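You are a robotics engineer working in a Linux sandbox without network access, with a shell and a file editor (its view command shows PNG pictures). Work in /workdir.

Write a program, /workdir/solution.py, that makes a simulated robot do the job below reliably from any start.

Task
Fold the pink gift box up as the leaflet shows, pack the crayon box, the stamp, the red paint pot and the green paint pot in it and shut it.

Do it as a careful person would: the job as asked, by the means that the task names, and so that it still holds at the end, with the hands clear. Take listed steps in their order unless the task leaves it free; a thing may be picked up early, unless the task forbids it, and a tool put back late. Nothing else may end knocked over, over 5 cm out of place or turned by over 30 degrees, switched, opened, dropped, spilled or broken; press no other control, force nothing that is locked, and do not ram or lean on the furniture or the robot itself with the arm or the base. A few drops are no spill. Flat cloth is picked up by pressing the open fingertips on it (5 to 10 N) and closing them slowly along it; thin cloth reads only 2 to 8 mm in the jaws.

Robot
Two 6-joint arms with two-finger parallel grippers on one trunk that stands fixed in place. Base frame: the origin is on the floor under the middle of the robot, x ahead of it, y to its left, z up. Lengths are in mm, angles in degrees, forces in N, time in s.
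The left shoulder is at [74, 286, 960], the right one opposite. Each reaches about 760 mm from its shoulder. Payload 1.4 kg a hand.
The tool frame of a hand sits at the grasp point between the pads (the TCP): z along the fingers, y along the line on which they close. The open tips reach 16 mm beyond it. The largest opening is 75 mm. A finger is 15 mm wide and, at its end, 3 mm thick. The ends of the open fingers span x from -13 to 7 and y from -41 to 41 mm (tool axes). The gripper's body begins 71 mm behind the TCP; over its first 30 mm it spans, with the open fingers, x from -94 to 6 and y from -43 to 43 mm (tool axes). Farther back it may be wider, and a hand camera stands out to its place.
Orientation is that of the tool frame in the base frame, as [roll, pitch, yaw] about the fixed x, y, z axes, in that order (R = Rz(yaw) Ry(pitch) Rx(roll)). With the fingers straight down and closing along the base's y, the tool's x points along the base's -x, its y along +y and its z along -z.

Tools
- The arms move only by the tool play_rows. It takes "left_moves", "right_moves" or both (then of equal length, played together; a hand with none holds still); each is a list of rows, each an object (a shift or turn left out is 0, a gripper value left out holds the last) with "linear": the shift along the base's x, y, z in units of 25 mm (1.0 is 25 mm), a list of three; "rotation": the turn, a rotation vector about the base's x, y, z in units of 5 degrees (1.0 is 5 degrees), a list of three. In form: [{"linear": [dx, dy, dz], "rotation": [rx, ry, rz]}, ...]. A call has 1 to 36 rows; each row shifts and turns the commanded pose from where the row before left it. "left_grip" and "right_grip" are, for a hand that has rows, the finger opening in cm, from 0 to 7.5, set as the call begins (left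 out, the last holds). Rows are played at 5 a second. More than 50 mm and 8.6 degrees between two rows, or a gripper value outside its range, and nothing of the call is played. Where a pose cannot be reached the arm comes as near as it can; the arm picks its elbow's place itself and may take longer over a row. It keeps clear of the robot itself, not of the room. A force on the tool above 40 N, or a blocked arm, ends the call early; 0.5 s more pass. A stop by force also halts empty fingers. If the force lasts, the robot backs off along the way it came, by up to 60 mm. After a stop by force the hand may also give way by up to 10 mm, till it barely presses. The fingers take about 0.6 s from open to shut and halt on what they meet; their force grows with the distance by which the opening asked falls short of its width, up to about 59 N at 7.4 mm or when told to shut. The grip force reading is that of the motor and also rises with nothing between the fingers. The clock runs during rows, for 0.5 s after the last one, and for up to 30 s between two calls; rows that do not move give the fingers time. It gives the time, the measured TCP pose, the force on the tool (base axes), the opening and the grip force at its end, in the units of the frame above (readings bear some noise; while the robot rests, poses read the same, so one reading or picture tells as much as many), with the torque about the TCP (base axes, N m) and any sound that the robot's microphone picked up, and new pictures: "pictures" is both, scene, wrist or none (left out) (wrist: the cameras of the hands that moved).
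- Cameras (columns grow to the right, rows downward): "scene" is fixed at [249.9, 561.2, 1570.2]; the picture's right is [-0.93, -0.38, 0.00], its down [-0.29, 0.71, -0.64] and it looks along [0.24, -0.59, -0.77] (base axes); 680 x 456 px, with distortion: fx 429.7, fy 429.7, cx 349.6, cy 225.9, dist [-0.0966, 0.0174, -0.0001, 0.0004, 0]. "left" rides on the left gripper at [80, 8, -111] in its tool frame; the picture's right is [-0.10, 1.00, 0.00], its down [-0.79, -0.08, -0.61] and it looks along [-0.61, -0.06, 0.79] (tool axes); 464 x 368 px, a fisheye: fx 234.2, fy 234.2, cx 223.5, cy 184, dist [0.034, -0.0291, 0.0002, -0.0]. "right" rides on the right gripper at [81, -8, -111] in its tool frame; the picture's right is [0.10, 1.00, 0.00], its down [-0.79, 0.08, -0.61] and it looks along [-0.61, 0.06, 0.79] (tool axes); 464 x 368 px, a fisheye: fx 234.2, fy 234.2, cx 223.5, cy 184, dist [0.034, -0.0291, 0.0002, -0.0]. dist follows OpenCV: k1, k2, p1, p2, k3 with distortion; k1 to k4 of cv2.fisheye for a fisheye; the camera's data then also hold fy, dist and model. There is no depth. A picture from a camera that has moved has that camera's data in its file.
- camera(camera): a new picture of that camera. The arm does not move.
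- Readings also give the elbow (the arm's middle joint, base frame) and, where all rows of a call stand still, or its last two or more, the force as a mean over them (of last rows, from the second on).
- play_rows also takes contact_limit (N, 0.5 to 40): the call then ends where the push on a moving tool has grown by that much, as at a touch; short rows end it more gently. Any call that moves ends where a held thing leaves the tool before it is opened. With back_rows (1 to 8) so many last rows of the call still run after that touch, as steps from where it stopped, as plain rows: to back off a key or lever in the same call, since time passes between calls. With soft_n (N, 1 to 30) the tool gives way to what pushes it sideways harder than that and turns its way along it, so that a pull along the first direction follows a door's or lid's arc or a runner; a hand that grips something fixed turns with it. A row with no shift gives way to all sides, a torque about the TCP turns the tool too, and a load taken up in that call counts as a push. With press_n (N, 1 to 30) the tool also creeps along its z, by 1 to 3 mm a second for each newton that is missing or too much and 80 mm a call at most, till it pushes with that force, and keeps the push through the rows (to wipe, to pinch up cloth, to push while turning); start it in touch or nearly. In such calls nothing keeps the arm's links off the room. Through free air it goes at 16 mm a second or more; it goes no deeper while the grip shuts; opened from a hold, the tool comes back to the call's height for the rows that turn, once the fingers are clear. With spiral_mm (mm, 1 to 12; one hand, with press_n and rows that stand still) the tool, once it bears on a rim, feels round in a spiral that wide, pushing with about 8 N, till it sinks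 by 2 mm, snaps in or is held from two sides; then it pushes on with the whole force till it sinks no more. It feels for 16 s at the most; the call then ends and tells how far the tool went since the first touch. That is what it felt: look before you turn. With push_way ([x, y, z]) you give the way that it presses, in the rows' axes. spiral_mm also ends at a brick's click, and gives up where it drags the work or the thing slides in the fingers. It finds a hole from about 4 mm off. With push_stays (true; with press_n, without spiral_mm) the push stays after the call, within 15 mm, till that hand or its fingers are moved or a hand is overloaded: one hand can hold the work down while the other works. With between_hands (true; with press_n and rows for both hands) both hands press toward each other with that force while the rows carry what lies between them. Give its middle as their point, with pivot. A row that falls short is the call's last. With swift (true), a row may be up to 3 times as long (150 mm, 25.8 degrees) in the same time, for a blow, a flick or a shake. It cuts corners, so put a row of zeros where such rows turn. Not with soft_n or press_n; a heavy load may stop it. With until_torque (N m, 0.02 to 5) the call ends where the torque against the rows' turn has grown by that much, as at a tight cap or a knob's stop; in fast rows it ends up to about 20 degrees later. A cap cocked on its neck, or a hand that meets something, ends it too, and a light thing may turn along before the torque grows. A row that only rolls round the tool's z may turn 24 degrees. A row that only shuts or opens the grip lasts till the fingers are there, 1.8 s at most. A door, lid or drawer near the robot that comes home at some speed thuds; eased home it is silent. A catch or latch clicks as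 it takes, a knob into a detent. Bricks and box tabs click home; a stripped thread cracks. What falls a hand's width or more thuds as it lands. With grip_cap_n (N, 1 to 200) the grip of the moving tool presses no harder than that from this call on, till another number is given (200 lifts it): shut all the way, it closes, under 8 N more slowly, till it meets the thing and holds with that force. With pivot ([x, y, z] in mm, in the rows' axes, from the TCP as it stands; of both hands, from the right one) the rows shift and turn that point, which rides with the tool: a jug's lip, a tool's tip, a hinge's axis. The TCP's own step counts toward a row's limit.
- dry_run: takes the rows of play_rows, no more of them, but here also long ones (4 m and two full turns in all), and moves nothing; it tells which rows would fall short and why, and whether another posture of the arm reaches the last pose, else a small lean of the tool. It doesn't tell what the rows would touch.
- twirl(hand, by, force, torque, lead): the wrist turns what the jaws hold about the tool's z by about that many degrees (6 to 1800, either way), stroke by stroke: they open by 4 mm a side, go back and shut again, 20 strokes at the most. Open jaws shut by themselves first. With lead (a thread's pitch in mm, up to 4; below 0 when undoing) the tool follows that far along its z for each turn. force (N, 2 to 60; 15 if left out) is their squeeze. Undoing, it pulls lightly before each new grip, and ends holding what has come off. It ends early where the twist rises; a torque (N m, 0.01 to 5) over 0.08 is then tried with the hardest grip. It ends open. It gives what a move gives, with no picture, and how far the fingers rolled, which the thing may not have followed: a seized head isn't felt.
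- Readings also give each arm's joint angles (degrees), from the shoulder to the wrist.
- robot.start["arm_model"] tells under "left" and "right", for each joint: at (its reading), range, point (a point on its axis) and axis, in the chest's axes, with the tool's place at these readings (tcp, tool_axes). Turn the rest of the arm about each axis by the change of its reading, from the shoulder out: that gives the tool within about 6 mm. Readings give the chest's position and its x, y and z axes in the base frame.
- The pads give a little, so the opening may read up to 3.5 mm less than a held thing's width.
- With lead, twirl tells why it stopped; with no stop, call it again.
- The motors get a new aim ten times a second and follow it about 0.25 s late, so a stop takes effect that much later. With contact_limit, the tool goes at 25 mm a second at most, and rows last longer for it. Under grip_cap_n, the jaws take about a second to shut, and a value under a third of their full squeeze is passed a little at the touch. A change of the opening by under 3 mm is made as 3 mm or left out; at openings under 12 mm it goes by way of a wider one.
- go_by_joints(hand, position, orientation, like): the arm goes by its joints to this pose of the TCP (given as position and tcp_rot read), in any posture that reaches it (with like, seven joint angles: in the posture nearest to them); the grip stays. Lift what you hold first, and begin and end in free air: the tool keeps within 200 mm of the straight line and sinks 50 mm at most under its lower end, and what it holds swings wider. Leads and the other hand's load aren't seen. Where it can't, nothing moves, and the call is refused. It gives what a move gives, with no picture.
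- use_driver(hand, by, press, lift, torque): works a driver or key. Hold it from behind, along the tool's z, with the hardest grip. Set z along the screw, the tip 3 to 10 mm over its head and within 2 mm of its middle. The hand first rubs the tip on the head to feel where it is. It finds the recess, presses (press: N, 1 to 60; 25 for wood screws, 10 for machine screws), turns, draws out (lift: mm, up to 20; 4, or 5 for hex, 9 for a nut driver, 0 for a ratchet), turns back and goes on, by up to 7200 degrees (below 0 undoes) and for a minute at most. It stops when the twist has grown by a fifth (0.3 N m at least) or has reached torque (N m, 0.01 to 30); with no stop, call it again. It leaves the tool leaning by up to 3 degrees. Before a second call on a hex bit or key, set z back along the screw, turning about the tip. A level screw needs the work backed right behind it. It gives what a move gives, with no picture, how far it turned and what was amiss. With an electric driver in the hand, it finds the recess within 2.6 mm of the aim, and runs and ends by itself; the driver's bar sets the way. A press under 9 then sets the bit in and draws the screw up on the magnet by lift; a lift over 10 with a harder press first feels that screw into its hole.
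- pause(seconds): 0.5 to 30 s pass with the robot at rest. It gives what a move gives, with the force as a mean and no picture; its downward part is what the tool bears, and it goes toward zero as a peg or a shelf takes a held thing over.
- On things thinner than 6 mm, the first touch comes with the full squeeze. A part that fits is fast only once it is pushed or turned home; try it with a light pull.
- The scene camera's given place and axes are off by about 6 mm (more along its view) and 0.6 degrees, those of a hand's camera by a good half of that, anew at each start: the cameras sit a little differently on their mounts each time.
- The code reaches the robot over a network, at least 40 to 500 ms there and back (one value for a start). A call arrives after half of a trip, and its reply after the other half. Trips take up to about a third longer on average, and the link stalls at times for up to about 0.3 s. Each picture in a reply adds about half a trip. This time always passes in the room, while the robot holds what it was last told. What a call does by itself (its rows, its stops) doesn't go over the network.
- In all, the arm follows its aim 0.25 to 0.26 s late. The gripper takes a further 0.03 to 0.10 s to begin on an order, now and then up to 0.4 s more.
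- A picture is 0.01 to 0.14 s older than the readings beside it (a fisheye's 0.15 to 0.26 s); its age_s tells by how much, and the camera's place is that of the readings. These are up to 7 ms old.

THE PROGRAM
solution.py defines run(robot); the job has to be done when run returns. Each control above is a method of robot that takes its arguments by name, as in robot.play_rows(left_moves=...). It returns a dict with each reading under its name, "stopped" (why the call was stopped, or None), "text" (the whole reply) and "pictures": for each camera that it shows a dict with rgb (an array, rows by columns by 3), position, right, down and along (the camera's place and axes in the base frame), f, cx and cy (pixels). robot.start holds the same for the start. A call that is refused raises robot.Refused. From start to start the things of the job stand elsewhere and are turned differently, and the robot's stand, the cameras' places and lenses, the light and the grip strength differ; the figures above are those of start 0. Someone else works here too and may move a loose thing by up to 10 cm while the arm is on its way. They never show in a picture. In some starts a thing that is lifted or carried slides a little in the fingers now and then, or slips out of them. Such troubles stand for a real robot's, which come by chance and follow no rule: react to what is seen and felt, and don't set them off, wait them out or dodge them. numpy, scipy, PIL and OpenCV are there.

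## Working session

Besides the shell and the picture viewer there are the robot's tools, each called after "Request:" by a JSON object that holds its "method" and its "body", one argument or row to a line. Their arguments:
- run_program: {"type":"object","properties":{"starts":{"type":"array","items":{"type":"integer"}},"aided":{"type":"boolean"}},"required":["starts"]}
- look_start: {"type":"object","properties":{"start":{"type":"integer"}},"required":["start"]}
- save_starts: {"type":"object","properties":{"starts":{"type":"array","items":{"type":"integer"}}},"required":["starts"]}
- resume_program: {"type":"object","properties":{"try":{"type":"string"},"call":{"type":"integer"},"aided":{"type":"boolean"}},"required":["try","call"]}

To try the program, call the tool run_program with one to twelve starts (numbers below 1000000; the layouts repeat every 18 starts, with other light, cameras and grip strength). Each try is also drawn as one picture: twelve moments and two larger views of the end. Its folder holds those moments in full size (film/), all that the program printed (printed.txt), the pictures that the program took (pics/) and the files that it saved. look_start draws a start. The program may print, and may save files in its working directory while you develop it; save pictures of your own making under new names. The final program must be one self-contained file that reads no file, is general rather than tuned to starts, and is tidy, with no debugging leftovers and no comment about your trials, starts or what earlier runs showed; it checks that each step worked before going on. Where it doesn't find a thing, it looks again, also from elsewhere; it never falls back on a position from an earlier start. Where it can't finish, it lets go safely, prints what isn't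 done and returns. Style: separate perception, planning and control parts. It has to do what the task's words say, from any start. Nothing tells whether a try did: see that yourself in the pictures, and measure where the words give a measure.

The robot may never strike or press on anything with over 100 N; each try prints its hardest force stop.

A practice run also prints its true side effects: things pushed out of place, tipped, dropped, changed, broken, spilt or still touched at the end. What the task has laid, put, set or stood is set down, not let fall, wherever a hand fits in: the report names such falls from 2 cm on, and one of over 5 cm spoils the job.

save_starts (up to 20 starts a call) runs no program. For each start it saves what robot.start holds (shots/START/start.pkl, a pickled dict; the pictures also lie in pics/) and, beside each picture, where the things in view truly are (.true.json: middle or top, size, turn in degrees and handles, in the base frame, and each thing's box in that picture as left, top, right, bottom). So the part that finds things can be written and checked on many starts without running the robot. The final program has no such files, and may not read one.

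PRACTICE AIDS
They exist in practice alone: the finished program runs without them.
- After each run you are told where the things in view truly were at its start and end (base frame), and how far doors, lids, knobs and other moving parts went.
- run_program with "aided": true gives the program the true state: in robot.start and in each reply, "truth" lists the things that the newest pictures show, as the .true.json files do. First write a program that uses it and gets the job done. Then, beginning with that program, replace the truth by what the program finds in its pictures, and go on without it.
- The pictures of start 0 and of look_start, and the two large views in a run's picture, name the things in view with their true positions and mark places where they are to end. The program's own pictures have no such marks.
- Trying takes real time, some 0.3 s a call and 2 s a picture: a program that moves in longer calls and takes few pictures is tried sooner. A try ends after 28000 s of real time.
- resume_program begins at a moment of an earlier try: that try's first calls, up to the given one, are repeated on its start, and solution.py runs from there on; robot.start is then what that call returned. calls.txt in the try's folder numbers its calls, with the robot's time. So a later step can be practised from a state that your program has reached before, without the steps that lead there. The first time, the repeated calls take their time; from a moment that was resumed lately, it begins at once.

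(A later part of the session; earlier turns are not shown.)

```bash
cd /workdir; cat dev/core.py; cat dev/steps.py
```

```text
import numpy as np,pickle,time,glob
from lib import watchdog,Bot,tool,jac
from calib import *
np.set_printoptions(precision=1,suppress=True,linewidth=170)
K=np.array([80,80,80,10,10,10.]);UP=np.array([0,0,1.]);TIPP=np.array([0,0,16.])
def cs(a):a=np.radians(a);return np.cos(a),np.sin(a)
class Rig:
    def __init__(s,robot,total=1500,cal='/workdir/dev/cal11.pkl'):
        watchdog(total);s.r=robot;s.last=robot.start;s.truth={};s.n=0;s.log=[];s.note(robot.start)
        s.cal={h:v[0] for h,v in pickle.load(open(cal,'rb')).items()}
        s.cmd={h:s.read(h) for h in s.cal};s.c=s.B=None
        if robot.start['t']>0:s.restore()
    def save(s):
        L=s.last;s.log.append(dict(t=L['t'],key=(L['left_position'],L['right_position']),cmd=dict(s.cmd),box=(s.c,s.B),truth=dict(s.truth),cal=s.cal))
        pickle.dump(s.log,open('rig.pkl','wb'))
    def restore(s):
        L=s.last;best=None
        for f in sorted(glob.glob('/workdir/runs/*/rig.pkl')):
            for e in pickle.load(open(f,'rb')):
                d=abs(e['t']-L['t'])*.3+np.abs(np.array(e['key'])-(L['left_position'],L['right_position'])).max()
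                if best is None or d<=best[0]+1e-6:best=(d,e,f)
        s.cmd=dict(best[1]['cmd']);s.c,s.B=best[1]['box'];s.truth={**best[1]['truth'],**s.truth};s.cal=best[1]['cal'];print('restored %.1f'%best[0],best[2][14:17])
    def note(s,r):
        Bot.beat=time.time()
        if 'left_position' in r:s.last=r
        for x in r.get('truth') or []:s.truth[x['name']]=x
    def read(s,h):return np.array(s.last[h+'_position']),rpy2R(s.last[h+'_tcp_rot'])
    def q(s,h):
        q=ik(*s.read(h),h);a=s.last[h+'_joint angles'];a=np.array(a[:2]+a[3:])
        return a if q is None or np.abs(q-a).max()>1 else q
    def true(s,h):return model(s.cal[h],s.q(h),h)
    def gap(s,h):return s.last[h+'_finger_gap']
    def aim(s,h,P,R,F=None,at=None):
        C,CR=np.array(P,float),R
        for _ in range(3):
            q=ik(C,CR,h)
            if q is None:print('NO IK',h,P);return C,CR
            T,TR=model(s.cal[h],q,h);C=C+(P-T);CR=R@TR.T@CR
        q=ik(C,CR,h)
        if q is None:print('NO IK',h,P);return C,CR
        if F is not None:
            J=jac(q,h);dq=J.T@np.r_[F,np.cross((at-P)/1000,F)]/K;s.scale=min(1,.088/(np.linalg.norm(J[:3]@dq)+1e-9));q=q+np.degrees(dq)*s.scale
        if min((q-LO).min(),(HI-q).min())<0:print('LIMIT',h,q)
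        return fk(q,h)
    def at(s,h,X,Rb,p=TIPP,F=None):
        R=s.B@Rb;W=s.c+s.B@np.array(X,float)
        return s.aim(h,W-R@np.array(p,float),R,None if F is None else s.B@np.array(F,float),W)
    def go(s,left=None,right=None,step=30,ang=8,lg=None,rg=None,still=0,**kw):
        W={h:(list(w) if isinstance(w,list) else [w]) for h,w in(('left',left),('right',right)) if w is not None}
        for h,w in W.items():
            P,R=s.cmd[h];P1,R1=w[0];q0,q1=ik(P,R,h),ik(P1,R1,h)
            if q0 is not None and q1 is not None and abs(q1[5]-q0[5])>100:W[h]=[(P+k*(P1-P),fk(q0+k*(q1-q0),h)[1]) for k in(1/3,2/3)]+w
        m=max(len(w) for w in W.values());n=[1]*m
        for h,w in W.items():
            w+=[w[-1]]*(m-len(w));P,R=s.cmd[h]
            for i,(P1,R1) in enumerate(w):
                n[i]=max(n[i],int(np.ceil(max(np.linalg.norm(P1-P)/step,np.linalg.norm(rv(R1@R.T))/ang))));P,R=P1,R1
        rows={}
        for h,w in W.items():
            P,R=s.cmd[h];rows[h]=[]
            for (P1,R1),k in zip(w,n):
                rows[h]+=[{'linear':((P1-P)/k/25).tolist(),'rotation':(rv(R1@R.T)/k/5).tolist()}]*k;P,R=P1,R1
            rows[h]+=[{'linear':[0,0,0]}]*still
        for i in range(0,sum(n)+still,36):
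            a={h+'_moves':r[i:i+36] for h,r in rows.items()}
            if lg is not None:a['left_grip']=lg/10
            if rg is not None:a['right_grip']=rg/10
            r=s.r.play_rows(**a,**kw);s.note(r)
            for l in r['text'].split('\n'):
                if 'sound' in l or 'click' in l or 'heard' in l:print('   SOUND',l[:150])
            odd=[l[:200] for l in r['text'].split('\n') if 'reach' in l or 'short' in l]
            if r['stopped'] or odd:
                print('STOP',r['stopped'],odd)
                for h in W:s.cmd[h]=s.read(h)
                s.save();return r
        for h,w in W.items():s.cmd[h]=w[-1]
        s.save();return r
    def mv(s,h,way,g=None,**kw):
        if g is not None:kw[h[0]+'g']=g
        return s.go(**{h:way},**kw)
    def tip(s,h,p=TIPP):
        P,R=s.true(h);return s.B.T@(P+R@np.array(p,float)-s.c)
    def rot(s,h):return s.B.T@s.true(h)[1]
    def st(s,tag,h,p=TIPP):
        print(tag,h[0],'tip',s.tip(h,p),'z',np.degrees(np.arcsin(s.rot(h)[:2,2])),'F',s.B.T@np.array(s.last[h+'_ft_force']),'gap',s.gap(h),'gf',s.last[h+'_gripper_force'],'t%.0f'%s.last['t'])
    def snap(s,*cams):
        out={}
        for c in cams:r=s.r.camera(camera=c);s.note(r);out[c]=r['pictures'][c]
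        pickle.dump({'pics':out,'last':{k:v for k,v in s.last.items() if k!='pictures'},'truth':dict(s.truth),'cal':s.cal},open('snap%03d.pkl'%s.n,'wb'));s.n+=1
        s.save();return out
    def box(s):
        if hasattr(s.r,'put') and s.c is not None:return
        b=s.truth['pink gift box'];s.c=np.array(b['centre']);s.c[2]=740;s.B=Rz(b['yaw']-180);s.save()
    def ang(s,k):return s.truth.get('pink gift box '+k,{'now':0})['now']
    def see(s,tag,*cams):
        old=s.truth;s.truth={};s.snap(*(cams or['scene']));new=s.truth;s.truth={**old,**new}
        b=s.truth['pink gift box'];ab=lambda k:''.join(w[0] for w in k.split()[3:]) if len(k.split())>4 else k.split()[3]
        print('  SEE',s.n-1,tag,'box',b['centre'][:3] if 'pink gift box' in new else '?',b['yaw'],b['tilt'],' '.join('%s=%.1f'%(ab(k),v['now']) for k,v in new.items() if 'now' in v and abs(v['now'])>0.5))
class Hinge:
    def __init__(s,O,u,depth,name=None):
        s.O=np.array([O[0],O[1],1.3]);s.u=np.array([u[0],u[1],0.]);s.a=np.cross(s.u,UP);s.d=depth;s.name=name
    def pt(s,r,th):c,n=cs(th);return s.O+r*(c*s.u+n*UP)
    def nrm(s,th):c,n=cs(th);return c*UP-n*s.u
    def tool(s,lean,sy):return vr(lean*s.a)@frame(-UP,sy*s.u)
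def hold(b,h,X,R,F=25,g=0):
    X=np.array([X[0],X[1],2.6])
    b.mv(h,[b.at(h,X+[0,0,70],R),b.at(h,X+[0,0,12],R)],g=g,step=45)
    b.mv(h,[b.at(h,X,R)]+[b.at(h,X,R,F=[0,0,-F*k]) for k in(.1,.25,.5,.75,1)],still=1,step=25);b.st('hold',h)
def unhold(b,h,dz=70):
    X=b.tip(h);R=b.rot(h);X[2]=2.6
    b.mv(h,[b.at(h,X,R,F=[0,0,-k]) for k in(12,6,2)]+[b.at(h,X+[0,0,10],R),b.at(h,X+[0,0,dz],R)],step=35)
def pinch(b,h,H,sy,th0,lean,cap,F=27,v=False):
    """sy: +1 when the tool's y points outward"""
    out=np.array([0,sy*37.5,16.]);inn=out*[1,-1,1];R=H.tool(-1.5,sy)
    E=H.O+H.u*(H.d*cs(th0)[0]+5);E[2]=0;M=E-37.5*H.u+1.3*UP
    b.mv(h,[b.at(h,M+UP*(30+H.d*cs(th0)[1]),R),b.at(h,M+UP*8,R)],g=75,step=45,grip_cap_n=200)
    b.mv(h,[b.at(h,M,R)]+[b.at(h,M,R,F=-UP*F*k) for k in(.15,.5,1)],step=20,still=1)
    if v:b.st('press',h,out)
    b.mv(h,b.cmd[h],g=0,grip_cap_n=cap)
    if v:b.st('sq',h,(0,sy*b.gap(h)/2,16))
    inn=np.array([0,-sy*b.gap(h)/2,16.]);I=b.tip(h,inn);I[2]=2.6
    b.mv(h,[b.at(h,I,H.tool(l,sy),inn,F=-UP*F) for l in np.linspace(0,lean,7)],step=49)
    if v:b.st('lean',h,inn);b.see('lean',h)
    b.mv(h,[b.at(h,I,H.tool(lean,sy),inn,F=-UP*F/3),b.at(h,I+UP*8+H.u*8,H.tool(lean*.6,sy),inn),b.at(h,I+UP*55+H.u*8,H.tool(0,sy),inn)],g=75,step=49,grip_cap_n=200)
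def sweep(b,h,H,sy,th0,M=0.2,end=180,g=56,v=False):
    out=np.array([0,sy*g/2,16.]);R=H.tool(0,sy);E=H.pt(H.d,th0);S=E+H.u*7;S[2]=max(4.5,E[2]-12)
    b.mv(h,[b.at(h,S+UP*45,R,out),b.at(h,S,R,out)],g=g,still=1)
    if v:b.st('down',h,out)
    drop=E[2]-S[2];way=[b.at(h,S-H.u*7,R,out,F=-H.u*M/H.d*1e3*1.2)];ths=np.arange(th0+8,end+.1,8.)
    for th in ths:
        if th<=90:X=H.pt(H.d,th)-UP*np.interp(th,[th0,90],[drop,.3*H.d]);F=(-H.u*1.25+UP*.5*cs(th)[0])*M/H.d*1e3
        else:r=H.d*.68;X=H.pt(r,th)-1.3*H.nrm(th);X[2]=max(X[2],5);F=H.nrm(th)*M/r*1e3*np.interp(th,[120,180],[1,1.8])
        way.append(b.at(h,X,R,out,F=F))
    k=4 if v else 99
    for i in range(0,len(way),k):
        b.mv(h,way[i:i+k],step=12)
        if v:b.st('sweep%d'%ths[min(i+k-2,len(ths)-1)],h,out);b.see('',h)
    b.mv(h,[b.at(h,X+UP*12,R,out),b.at(h,H.O+UP*70+H.u*5,R,out)],step=20)

def pinch2(b,h,H,sy,th0,lean,cap,gaps=(),F=24,dmax=46,side=0,v=False,rows=7):
    d=min(dmax,75-5-H.d*cs(th0)[0]);I=H.O-H.u*d+UP*1.3;inn=lambda g:np.array([0,-sy*g/2,16.]);R=H.tool(-1.5,sy)
    b.mv(h,[b.at(h,I+UP*(25+H.d*cs(th0)[1]),R,inn(75)),b.at(h,I+UP*8,R,inn(75))],g=75,step=45,grip_cap_n=200)
    b.mv(h,[b.at(h,I,R,inn(75))]+[b.at(h,I,R,inn(55),F=-UP*F*k) for k in(.15,.5,1)],step=20)
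    if v:b.st('press %.2f'%b.scale,h,inn(75))
    rel=lambda l:np.arcsin(min(.9,cs(th0)[1]+d/H.d*cs(l)[1]));gap=lambda l:H.d*np.cos(rel(l))+d*cs(l)[0]
    g=gap(lean)-5
    b.mv(h,b.at(h,I,R,inn(gap(0)),F=-UP*F),g=g,grip_cap_n=cap)
    if v:b.st('sq',h,inn(b.gap(h)))
    Fv=-UP*F-H.u*side
    b.mv(h,[b.at(h,I,H.tool(l,sy),inn(gap(l)),F=Fv) for l in np.linspace(0,lean,rows+1)[1:]],step=49)
    if v:b.st('lean %.2f'%b.scale,h,inn(b.gap(h)));b.see('lean',h)
    for g in gaps:
        b.mv(h,b.at(h,I,H.tool(lean,sy),inn(g),F=Fv),g=g,step=8)
        if v:b.st('g%d'%g,h,inn(b.gap(h)));b.see('',h)
    b.mv(h,[b.at(h,I,H.tool(lean,sy),inn(g),F=Fv*.3),b.at(h,I+UP*6,H.tool(lean,sy),inn(g))],step=30)
    b.mv(h,[b.at(h,I+UP*20-H.u*10,H.tool(lean*.7,sy),inn(75)),b.at(h,I+UP*75,H.tool(0,sy),inn(75))],g=75,step=25,grip_cap_n=200)
def way_round(b,h,H):
    def roll(sy):
        q=ik(b.c+b.B@(H.O+UP*16),b.B@H.tool(10,sy),h);return 999 if q is None else abs(q[5])
    return min((1,-1),key=roll)
def fold(b,h,H,sy,th0,end=155,lean=25,cap=18,F=29,v=False):
    sy=sy or way_round(b,h,H)
    d=min(46,70-H.d*cs(th0)[0]);I=H.O-H.u*d+UP*1.3;inn=lambda g:np.array([0,-sy*g/2,16.]);R=H.tool(-2.5,sy)
    rel=lambda l:np.arcsin(min(.95,cs(th0)[1]+d/H.d*cs(l)[1]));gap=lambda l:H.d*np.cos(rel(l))+d*cs(l)[0]
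    final=rel(lean)>np.radians(56);g=gap(lean)-(2 if final else 7)
    b.mv(h,[b.at(h,I+UP*(22+H.d*cs(th0)[1]),R,inn(75)),b.at(h,I+UP*8,R,inn(75))],g=75,step=45,grip_cap_n=200)
    mid=I+H.u*30
    def load(R,g,F,k=0):
        P,Q=b.B@R,b.c+b.B@I;T=Q-P@inn(g)
        return b.aim(h,T,P,b.B@F,Q+k*(P@np.array([0,sy*g,0])))
    b.mv(h,[load(R,75,-UP*F*k,.4) for k in(0,.15,.5,1)],step=20)
    if v:b.st('press %.2f'%b.scale,h,inn(75))
    b.mv(h,load(R,gap(0),-UP*F,.2),g=g,grip_cap_n=cap)
    if v:b.st('sq',h,inn(b.gap(h)))
    b.mv(h,[load(H.tool(l,sy),gap(l),-UP*F) for l in np.linspace(0,lean,8)[1:]],step=49)
    held=b.gap(h)-g;l=lean
    if v:b.st('lean %.2f held %.1f'%(b.scale,held),h,inn(b.gap(h)))
    if v>1:b.see('lean',h)
    if final:
        th=132;g1=(1.3+d*cs(th)[1]+1.3*cs(th)[0])/cs(th-lean)[1];R=H.tool(lean,sy)
        for g in((g+g1)/2,g1):b.mv(h,load(R,g,-UP*F-H.u*2),g=g,step=8)
        if v:b.st('jaws',h,inn(b.gap(h)));b.see('jaws',h)
        r=np.hypot(d-g*cs(lean)[0],1.3+g*cs(lean)[1]);way=[]
        for t in np.linspace(th,end,5):
            O=H.pt(r,t)-1.3*H.nrm(t);l=np.degrees(np.arcsin((O[2]-2.6)/g));way.append(b.at(h,O,H.tool(l,sy),inn(-g),F=-UP*20))
        b.mv(h,way,step=15,still=2)
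        if v:b.st('over',h,inn(b.gap(h)));b.see('over',h)
        I=b.tip(h,inn(g));I[2]=2.6
    b.mv(h,[load(H.tool(l*.8,sy),75 if not final else 62,-UP*F*.6)],g=75 if not final else 62,step=49,grip_cap_n=200)
    g=b.gap(h);R=H.tool(l*.6,sy)
    b.mv(h,[load(R,g,-UP*3),b.at(h,I+UP*12,R,inn(g)),b.at(h,I+UP*70,H.tool(0,sy),inn(g))],step=40)
    return final
from core import *
HG={'right side':Hinge((-86.5,0),(-1,0),45.3),'left side':Hinge((86.5,0),(1,0),45.3),'right lid wing':Hinge((-82,-205),(-1,0),36.8),'left lid wing':Hinge((82,-205),(1,0),36.8),
 'lid flap':Hinge((0,-264.7),(0,-1),35.8),'strip':Hinge((0,124),(0,1),46.2)}
def fold(b,h,H,sy,th0,end=160,lean=25,cap=18,F=29,v=False,dmax=46):
    sy=sy or way_round(b,h,H)
    d=min(dmax,70-H.d*cs(th0)[0]);I=H.O-H.u*d+UP*1.3;inn=lambda g:np.array([0,-sy*g/2,16.]);R=H.tool(-2.5,sy)
    rel=lambda l:np.arcsin(min(.95,cs(th0)[1]+d/H.d*cs(l)[1]));gap=lambda l:H.d*np.cos(rel(l))+d*cs(l)[0]
    final=rel(lean)>np.radians(56);g=gap(lean)-(2 if final else 7)
    if final:g=max(g,H.d*cs(max(th0,lean+56)-lean)[0]+d*cs(lean)[0]-2) if th0<60 else d*cs(lean)[0]+H.d*cs(th0-lean)[0]
    b.mv(h,[b.at(h,I+UP*(22+H.d*cs(th0)[1]),R,inn(75)),b.at(h,I+UP*8,R,inn(75))],g=75,step=45,grip_cap_n=200)
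    def load(R,g,F,k=0):
        P,Q=b.B@R,b.c+b.B@I;T=Q-P@inn(g)
        return b.aim(h,T,P,b.B@F,Q+k*(P@np.array([0,sy*g,0])))
    b.mv(h,[load(R,75,-UP*F*k,.4) for k in(0,.15,.5,1)],step=20)
    if v:b.st('press %.2f'%b.scale,h,inn(75))
    g0=gap(0) if th0<60 else g
    b.mv(h,load(R,g0,-UP*F,.2),g=g,grip_cap_n=cap)
    if v>1:b.st('sq',h,inn(b.gap(h)))
    b.mv(h,[load(H.tool(l,sy),max(g,gap(l)) if th0<60 else g,-UP*F) for l in np.linspace(0,lean,8)[1:]],step=49)
    held=b.gap(h)-g;l=lean
    if v:b.st('lean %.2f held %.1f'%(b.scale,held),h,inn(b.gap(h)))
    if v>1:b.see('lean',h)
    if final:
        g1=(1.3+d*cs(end)[1]+1.3*cs(end)[0])/cs(end-lean)[1];R=H.tool(lean,sy);n=int(np.ceil((g-g1)/11))
        for g in np.linspace(g,g1,n+1)[1:]:b.mv(h,load(R,g,-UP*F-H.u*2),g=g,step=8)
        if v:b.st('jaws %.1f'%g,h,inn(b.gap(h)));b.see('jaws',h)
    b.mv(h,[load(H.tool(l*.8,sy),75 if not final else 62,-UP*F*.6)],g=75 if not final else 62,step=49,grip_cap_n=200)
    g=b.gap(h);R=H.tool(l*.6,sy)
    b.mv(h,[load(R,g,-UP*3),b.at(h,I+UP*12,R,inn(g)),b.at(h,I+UP*70,H.tool(0,sy),inn(g))],step=40)
    return final
def crease(b,name,want=80,h='left',**k):
    for i in range(6):
        a=b.ang(name)
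        if a>=want:return
        fold(b,h,HG[name],0,a,**k);b.see(name,h);b.box()
def carry(b,path,sx=-1,h='left',cam=-1):
    """path: (x,y,psi)"""
    name='right side' if sx<0 else 'left side';H=HG[name];th=np.clip(b.ang(name),84,96)
    R=vr((th-90)*H.a)@frame(-UP,[cam,0,0]);X=H.pt(17,th)
    b.mv(h,[b.at(h,H.pt(75,th),R)],g=36,step=45)
    b.mv(h,[b.at(h,X,R)],step=25)
    b.mv(h,b.cmd[h],g=0,grip_cap_n=20);b.st('grip',h)
    p0=np.r_[b.c[:2],np.degrees(np.arctan2(b.B[1,0],b.B[0,0]))];p0[2]+=360*np.round((path[0][2]-p0[2])/360);way=[]
    for p in np.array(path,float):
        n=int(max(1,np.abs((p-p0)/[40,40,8]).max()+1))
        for k in np.linspace(0,1,n+1)[1:]:
            s=p0+k*(p-p0);b.c=np.r_[s[:2],740];b.B=Rz(s[2]);way.append(b.at(h,X,R))
        p0=p
    b.mv(h,way,step=49,ang=8.5,still=1);b.st('carried',h)
    b.mv(h,b.cmd[h],g=36,grip_cap_n=200)
    b.mv(h,b.at(h,H.pt(90,th),R),step=40)
    b.see('carried',h);b.box()
def att(cam,toward=(0,1),lean=0):
    """fingers down, camera on the side cam, body leaning toward"""
    x=np.array([cam[0],cam[1],0.]);R=np.column_stack([x,np.cross(-UP,x),-UP])
    return vr(lean*np.cross(UP,[toward[0],toward[1],0]))@R
def holder(b,h,X,R,F):
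    X=np.array([X[0],X[1],2.6]);b.held=(h,X,R,F)
    b.mv(h,[b.at(h,X+[0,0,90],R),b.at(h,X+[0,0,12],R)],g=0,step=45,grip_cap_n=200)
    b.mv(h,[b.at(h,X,R)]+[b.at(h,X,R,F=[0,0,-F*k]) for k in(.1,.25,.5,.75,1)],step=25);b.st('hold %.2f'%b.scale,h)
def ear(b,h,sx,sy,v=False):
    ths=b.ang('left side' if sx>0 else 'right side');R=att((0,sy),(0,sy),25);k=np.sign(R[0,1])*-sx
    pad=lambda g:np.array([-3,k*g/2,16.]);hx=86.5+15/np.tan(np.radians(ths));z=17
    def pt(a):r=np.interp(a,[0,70],[47,39]);return np.array([sx*(hx-r*cs(a)[1]),sy*(73.3+r*cs(a)[0]),z])
    push=lambda a:1.8*np.array([-sx*cs(a)[0],-sy*cs(a)[1],0])
    S=np.array([sx*(86.5+44/np.tan(np.radians(ths))+17),sy*120,z])
    b.mv(h,[b.at(h,S+UP*60,R,pad(8)),b.at(h,S+UP*30,R,pad(8)),b.at(h,S,R,pad(8))],g=8,step=45,grip_cap_n=200)
    if v:b.st('down',h,pad(8))
    b.mv(h,[b.at(h,pt(a),R,pad(8),F=push(a)) for a in(0,20,40,60,75)],step=20)
    if v:b.st('arc',h,pad(8))
    g=86.5+44/np.tan(np.radians(ths))+4-(hx-39)
    b.mv(h,[b.at(h,pt(a),R,pad(g),F=push(a)) for a in(80,92,104)],g=g,step=20)
    if v:b.st('arc2',h,pad(g))
    for g,Y,X in((38,53,92),(24,46,89),(11,42,88)):
        b.mv(h,b.at(h,[sx*X,sy*Y,z],R,pad(-g),F=[0,-sy*1.5,0]),g=g,step=8)
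        if v:b.st('g%d'%g,h,pad(-b.gap(h)))
    if v:b.see('shut',h)
    E=np.array([sx*(X-5),sy*Y,z])
    b.mv(h,[b.at(h,E,R,pad(0)),b.at(h,E+UP*70,R,pad(0))],g=24,step=25)
    b.see('ear',h)
def lift_strip(b,h,v=False):
    """outer pad on the strip's edge"""
    a2,a3=b.ang('wall top'),b.ang('inner wall');a1=b.ang('front wall');R=att((1,0));k=np.sign(R[1,1]);g=30;pad=np.array([-3,k*g/2,16.])
    E=np.array([76.5,1.3])+44.8*np.array(cs(a1))+7.1*np.array(cs(a1+a2))+41.8*np.array(cs(a1+a2+a3));r=np.hypot(E[0]-76.5,E[1]-1.3);t0=np.degrees(np.arctan2(E[1]-1.3,E[0]-76.5))
    S=np.array([0,E[0]+9,max(E[1]-7,1.)])
    b.mv(h,[b.at(h,S+UP*70,R,pad),b.at(h,S+UP*15,R,pad),b.at(h,S,R,pad)],g=g,step=40,still=1)
    if v:b.st('down',h,pad)
    b.mv(h,[b.at(h,S-[0,9,0],R,pad,F=[0,-n,0]) for n in(2,4,7)],step=15,still=1)
    if v:b.st('push',h,pad)
    way=[]
    for t in np.linspace(t0+3,70,12):
        c,s=cs(t);N=np.interp(t,[10,45],[7,3.5]);V=(240-N*r*s)/(r*c)
        way.append(b.at(h,[0,76.5+r*c,1.3+r*s-7],R,pad,F=[0,-N,max(V,0)+.5*(t<25)]))
    for w in([way[:4],way[4:]] if v else [way]):
        b.mv(h,w,step=20)
        if v:b.st('lift',h,pad);b.see('lift',h)
    b.mv(h,[b.at(h,[0,150,85],R,pad),b.at(h,[0,165,120],R,pad)],g=50,step=30);b.see('lifted',h)
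def roll_wall(b,h,v=False):
    a2,a3=b.ang('wall top'),b.ang('inner wall');a1=b.ang('front wall');R=lambda l:att((1,0),(0,1),l);k=np.sign(R(0)[1,1]);tip=lambda g:np.array([-3,-k*(g/2+1.5),16.])
    E=np.array([76.5,1.3])+44.8*np.array(cs(a1))+7.1*np.array(cs(a1+a2))+41.8*np.array(cs(a1+a2+a3))
    S=np.array([0,E[0]+14,E[1]-20]);t0=np.degrees(np.arctan2(S[2]-1.3,S[1]-76.5))
    b.mv(h,[b.at(h,S+[0,25,45],R(30),tip(0)),b.at(h,S,R(30),tip(0))],g=0,step=40)
    way=[]
    for t in np.linspace(t0+5,85,7):
        c,s=cs(t);r=np.interp(t,[t0,t0+20],[84,78]);way.append(b.at(h,[0,76.5+r*c,1.3+r*s],R(30),tip(0),F=3.3*np.array([0,-s,c])))
    b.mv(h,way,step=20)
    if v:b.st('up',h,tip(0));b.see('up',h)
    def over(d,r,l,g,F):
        n=np.array(cs(180+d));X=np.array([76.5,46.1])+7.1*np.array(cs(90+d/2))+r*np.array(cs(90+d))-2.5*n
        return b.at(h,[0,*X],R(l),tip(g),F=[0,*(F*n)])
    b.mv(h,[over(d,np.interp(d,[0,90],[27,24]),np.interp(d,[0,90],[30,8]),0,np.interp(d,[0,30],[4,6.5])) for d in(0,15,30,45,60,75,90)],step=20)
    if v:b.st('over',h,tip(0));b.see('over',h)
    for g,l in((16,4),(30,0),(44,0)):b.mv(h,over(90,24,l,g,6.5),g=g,step=20)
    if v:b.st('open',h,tip(g))
    for g,z in((34,33),(30,24),(20,20),(7,20)):
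        b.mv(h,b.at(h,[0,78.5-(g<10),z],R(0),np.array([-3,k*g/2,16.]),F=[0,-1,-np.interp(z,[20,33],[3,6])]),g=g,step=8)
        if v:b.st('g%d'%g,h,tip(b.gap(h)));b.see('',h)
    b.mv(h,[b.at(h,[0,73,z],R(0)) for z in(20,20,100)],g=30,step=30);b.see('rolled',h)
```

```bash
cd /workdir; cat solution.py; cat dev/mock.py dev/m.sh dev/tsee.py dev/mont.py; cat dev/lib.py | head -80
```

```text
import sys
sys.path.insert(0,'/workdir/dev')
from steps import *
def run(robot):
    b=Rig(robot,900);h='left';b.see('start','left');b.box()
    holder(b,'left',(0,-30),att((1,0),(0,-1),25),30)
    b.mv('right',b.at('right',(0,150,130),att((0,1),(0,1),25)),step=45)
    ear(b,'right',1,1,v=1);b.box()
    ear(b,'right',-1,1,v=1);b.box()
    lift_strip(b,'right',v=1);b.box()
    roll_wall(b,'right',v=1)
    b.see('B','scene')
import sys,os,pickle,json,importlib.util
sys.path.insert(0,'/workdir/dev')
from kin import *
class Mock:
    class Refused(Exception):pass
    def __init__(s,i):
        s.start=pickle.load(open(f'/workdir/shots/{i}/start.pkl','rb'));T={}
        for c in['scene','left','right']:
            for t in json.load(open(f'/workdir/shots/{i}/pics/000_{c}.true.json'))['things']:T[t['name']]=t
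        s.start['truth']=list(T.values());s.s=dict(s.start);s.s['text']='';s.n=0
    def out(s):
        s.n+=1
        if s.n>3000:raise SystemExit('too many calls')
        return dict(s.s)
    def put(s,h,P,R):
        q=ik(P,R,h)
        if margin(P,R,h)<0 and s.n!=getattr(s,'said',-1):s.said=s.n;print('   mock: unreachable',s.n,h,P.round(),None if q is None else q.round())
        s.s[h+'_position']=list(P);s.s[h+'_tcp_rot']=list(R2rpy(R))
        if q is not None:s.s[h+'_joint angles']=list(q[:2])+[0]+list(q[2:])
    def play_rows(s,**k):
        for h in('left','right'):
            rows=k.get(h+'_moves')
            if not rows:continue
            assert 1<=len(rows)<=36;json.dumps(k);n=len(rows)
            P=np.array(s.s[h+'_position']);R=rpy2R(s.s[h+'_tcp_rot'])
            for r in rows:
                d=25*np.array(r.get('linear',[0,0,0]));w=5*np.array(r.get('rotation',[0,0,0]))
                assert np.linalg.norm(d)<=50.01 and np.linalg.norm(w)<=8.61,(d,w)
                P=P+d;R=vr(w)@R;s.put(h,P,R)
            if h+'_grip' in k:assert 0<=k[h+'_grip']<=7.5;s.s[h+'_finger_gap']=k[h+'_grip']*10
        s.s['t']+=n*.2+.5;return s.out()
    def dry_run(s,**k):json.dumps(k);return {'text':'all rows can be played'}
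    def camera(s,camera):return s.out()
    def pause(s,seconds):s.s['t']+=seconds;return s.out()
    def go_by_joints(s,hand,position,orientation,like=None):s.put(hand,np.array(position),rpy2R(orientation));return s.out()
if __name__=='__main__':
    sp=importlib.util.spec_from_file_location('sol','/workdir/solution.py');m=importlib.util.module_from_spec(sp);sp.loader.exec_module(m)
    os.makedirs('/tmp/mock',exist_ok=True);os.chdir('/tmp/mock');r=Mock(int(sys.argv[1])%18)
    if len(sys.argv)>2:
        import glob;log=pickle.load(open(glob.glob('/workdir/runs/%03d_*/rig.pkl'%int(sys.argv[2]))[0],'rb'))
        e=log[-1] if len(sys.argv)<4 else min(log,key=lambda e:abs(e['t']-float(sys.argv[3])))
        for h,P in zip(('left','right'),e['key']):r.put(h,np.array(P),e['cmd'][h][1])
        r.s['t']=e['t'];r.s['truth']=list(e['truth'].values());r.start=dict(r.s)
    m.run(r);print('MOCK DONE calls',r.n,'t',r.s['t'])
#!/bin/bash
cd /workdir; timeout 60 python3 dev/mock.py "$@" 2>&1 | grep -v -e ' tip \[' -e '  SEE ' | tail -12
import sys,pickle,glob,time
exec(open('/workdir/src/0_head.py').read()+open('/workdir/src/1_see.py').read())
np.set_printoptions(precision=1,suppress=True,linewidth=170)
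TN={'front':'front wall','top':'wall top','inner':'inner wall','back':'back wall','lid':'lid','flap':'lid flap'}
for m,w in(('-','right'),('+','left')):TN.update({'side'+m:w+' side','front ear'+m:w+' front ear','back ear'+m:w+' back ear','wing'+m:w+' lid wing'})
def qof(L,h):
    r=L[h+'_tcp_rot'];return inverse((np.array(L[h+'_position']),rot_z(r[2])@rot_y(r[1])@rot_x(r[0])),h)
def draw(view,E,txt=''):
    im=cv2.resize(view.rgb.astype(np.uint8),None,fx=1.5,fy=1.5,interpolation=cv2.INTER_CUBIC)
    o=Outline(view,E.box,E.mean[E.ANGLES],slice(None));e,f,s=o.measure(view,2.5)
    for u,l,f,s in zip(o.pixel,o.line,f,s):
        if abs(u).max()<900:cv2.circle(im,tuple(((u+.5)*1.5-.5).round().astype(int).tolist()),1,((0,0,255) if l else (0,255,0)) if f else (255,0,0) if s else (255,255,0),-1)
    cv2.putText(im,txt,(4,16),0,.55,(255,255,0),2);return im
def sheet(ims,c=3):
    ims=ims+[ims[0]*0]*(-len(ims)%c);cv2.imwrite('/tmp/m.png',np.vstack([np.hstack(ims[i:i+c]) for i in range(0,len(ims),c)])[...,::-1])
if __name__=='__main__':
    E=Estimate();s=pickle.load(open('shots/11/start.pkl','rb'));v=View(s['pictures']['scene'])
    t=time.time();sc,box=search_box(v,vec(430,210,0),np.zeros(14),160,45);print(sc,box,time.time()-t);E.box_moved(0,box)
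    for h in HANDS:
        v=View(s['pictures'][h]);print(h,E.absorb(v,h,qof(s,h),75),np.array(E.quality),E.box)
    old=vec(401,124,1);oa={n:0 for n in PANELS};ims={}
    fs=[f for r in(35,36,37) for f in sorted(glob.glob('runs/%03d_*/snap*.pkl'%r))]+sorted(glob.glob('runs/038_*/snap*.pkl'))[:4]+sorted(glob.glob('runs/039_*/snap*.pkl'))
    for f in fs:
        d=pickle.load(open(f,'rb'));T=d['truth'];b=T['pink gift box'];tb=vec(*b['centre'][:2],b['yaw']-180);db=tb-old;db[2]=wrap(db[2]);old=tb
        if abs(db).max()>10:E.box_moved(8,E.box+db+[5,-5,2])
        else:E.box_moved(3)
        for n in PANELS:
            a=T.get('pink gift box '+TN[n],{'now':0})['now']
            if abs(a-oa[n])>6:E.panel_moved(n,a+8,-4,178)
            elif abs(a-oa[n])>1:E.panel_moved(n,E.angle(n))
            oa[n]=a
        for h in HANDS:
            if h not in d['pics']:continue
            t=time.time();v=View(d['pics'][h]);ok=E.absorb(v,h,qof(d['last'],h),d['last'][h+'_finger_gap']);e=E.box-tb;e[2]=wrap(e[2])
            k=f[6:8]+'.'+f[-6:-4];ims[k]=draw(v,E,k)
            print(k,h[0],int(ok),np.array(E.quality),e,' '.join('%s %.0f/%.0f'%(n,E.angle(n),oa[n]) for n in PANELS if abs(E.angle(n)-oa[n])>2.5),list(E.unsure) or '','%.1fs'%(time.time()-t))
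    print({h:(len(e),np.median(e,0),np.std(e,0)) for h,e in E.tip_errors.items()})
    pickle.dump(E.__dict__,open('dev/est11.pkl','wb'))
    if sys.argv[1:]:sheet([ims[k] for k in sys.argv[1:]])
import sys,cv2,numpy as np
def mont(files,out='/tmp/m.png',cols=3,scale=1.0):
    ims=[cv2.imread(f) if isinstance(f,str) else f for f in files]
    ims=[cv2.resize(i,None,fx=scale,fy=scale,interpolation=cv2.INTER_CUBIC) for i in ims]
    H=max(i.shape[0] for i in ims);W=max(i.shape[1] for i in ims)
    cols=min(cols,len(ims));rows=-(-len(ims)//cols);M=np.zeros((H*rows,W*cols,3),np.uint8)
    for k,i in enumerate(ims):
        if isinstance(files[k],str): cv2.putText(i,files[k].split('/')[-1][:-4],(5,16),0,0.55,(0,255,255),2)
        M[k//cols*H:k//cols*H+i.shape[0],k%cols*W:k%cols*W+i.shape[1]]=i
    cv2.imwrite(out,M)
if __name__=='__main__': mont(sys.argv[3:],cols=int(sys.argv[1]),scale=float(sys.argv[2]))
import numpy as np,cv2,pickle
from kin import *
np.set_printoptions(precision=1,suppress=True,linewidth=160)
class Bot:
    def __init__(s,robot,total=1200):
        watchdog(total);s.r=robot;s.last=robot.start;s.cmd={};s.n=0;s.truth={}
        for h in('left','right'): s.cmd[h]=s.pose(h)
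        s.note(robot.start);s.log=[]
        if robot.start['t']>0:s.restore()
    def save(s):
        L=s.last;s.log.append(dict(t=L['t'],key=(L['left_position'],L['right_position']),cmd=dict(s.cmd),box=(getattr(s,'c',None),getattr(s,'B',None)),last={k:v for k,v in L.items() if k not in('pictures','truth','text')}))
        pickle.dump(s.log,open('state.pkl','wb'))
    def restore(s):
        import glob
        L=s.last;best=None
        for f in sorted(glob.glob('/workdir/runs/*/state.pkl')):
            for e in pickle.load(open(f,'rb')):
                d=abs(e['t']-L['t'])+np.abs(np.array(e['key'])-(L['left_position'],L['right_position'])).max()
                if d<3 and(best is None or d<best[0]):best=(d,e,f)
        if best:s.cmd=dict(best[1]['cmd']);s.c,s.B=best[1]['box'];print('restored',best[0],best[2])
        else:print('NOT RESTORED')
    def pose(s,h): return np.array(s.last[h+'_position']),rpy2R(s.last[h+'_tcp_rot'])
    def q(s,h): a=s.last[h+'_joint angles'];return np.array(a[:2]+a[3:])
    def note(s,r):
        Bot.beat=time.time()
        if 'left_position' in r: s.last=r
        t=r.get('truth')
        if t:
            for x in (t['things'] if isinstance(t,dict) else t): s.truth[x['name']]=x
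    def rows(s,h,way,n):
        P,R=s.cmd[h];out=[]
        for (P1,R1),k in zip(way,n):
            d=(np.array(P1)-P)/k;w=rv(R1@R.T)/k
            out+=[{'linear':(d/25).tolist(),'rotation':(w/5).tolist()}]*k
            P,R=np.array(P1,float),R1
        return out
    def go(s,left=None,right=None,step=25,ang=6,lg=None,rg=None,still=0,**kw):
        W={h:(w if isinstance(w,list) else [w]) for h,w in(('left',left),('right',right)) if w is not None}
        m=max(len(w) for w in W.values());n=[1]*m
        for h,w in W.items():
            w+= [w[-1]]*(m-len(w))
            P,R=s.cmd[h]
            for i,(P1,R1) in enumerate(w):
                n[i]=max(n[i],int(np.ceil(max(np.linalg.norm(np.array(P1)-P)/step,np.linalg.norm(rv(R1@R.T))/ang))));P,R=np.array(P1),R1
        for h,w in W.items():
            for P1,R1 in w:
                if margin(P1,R1,h)<0: print('UNREACHABLE',h,np.array(P1),ik(P1,R1,h))
        rows={h:s.rows(h,w,n)+[{'linear':[0,0,0]}]*still for h,w in W.items()}
        N=sum(n)+still
        for i in range(0,N,36):
            a={h+'_moves':r[i:i+36] for h,r in rows.items()}
            if lg is not None:a['left_grip']=lg/10
            if rg is not None:a['right_grip']=rg/10
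            r=s.r.play_rows(**a,**kw);s.note(r)
            if r['stopped'] or 'out of reach' in r['text']:
                print('STOP',r['stopped'],[l for l in r['text'].split('\n') if 'reach' in l])
                for h in W:s.cmd[h]=s.pose(h)
                s.save();return r
        for h,w in W.items():s.cmd[h]=(np.array(w[-1][0],float),w[-1][1])
        s.save();return r
    def show(s,tag='',hs=('left','right')):
        for h in hs:
            P,R=s.pose(h);C,CR=s.cmd[h]
            print(tag,h[0],'t%.1f'%s.last['t'],'P',P,'err',P-C,rv(R@CR.T),'F',np.array(s.last[h+'_ft_force']),'gap',s.last[h+'_finger_gap'],'q',s.q(h))
    def snap(s,*cams,tag=''):
        out={}
        for c in cams:
            r=s.r.camera(camera=c);s.note(r);out[c]=r['pictures'][c]
        pickle.dump({'pics':out,'last':{k:v for k,v in s.last.items() if k!='pictures'},'truth':dict(s.truth)},open('snap%03d%s.pkl'%(s.n,tag),'wb'));s.n+=1
        s.save();return out
    def box(s):
        b=s.truth['pink gift box'];c=np.array(b['centre']);c[2]=740
        return c,Rz(b['yaw']-180)
    def angles(s,tag=''):
        b=s.truth['pink gift box']
        print(tag,'box',b['centre'],b['yaw'],b['tilt'],{k[14:]:v['now'] for k,v in s.truth.items() if 'now' in v})
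import threading,time,os,sys
def watchdog(total=1500,idle=200):
    t0=time.time()
    def w():
```

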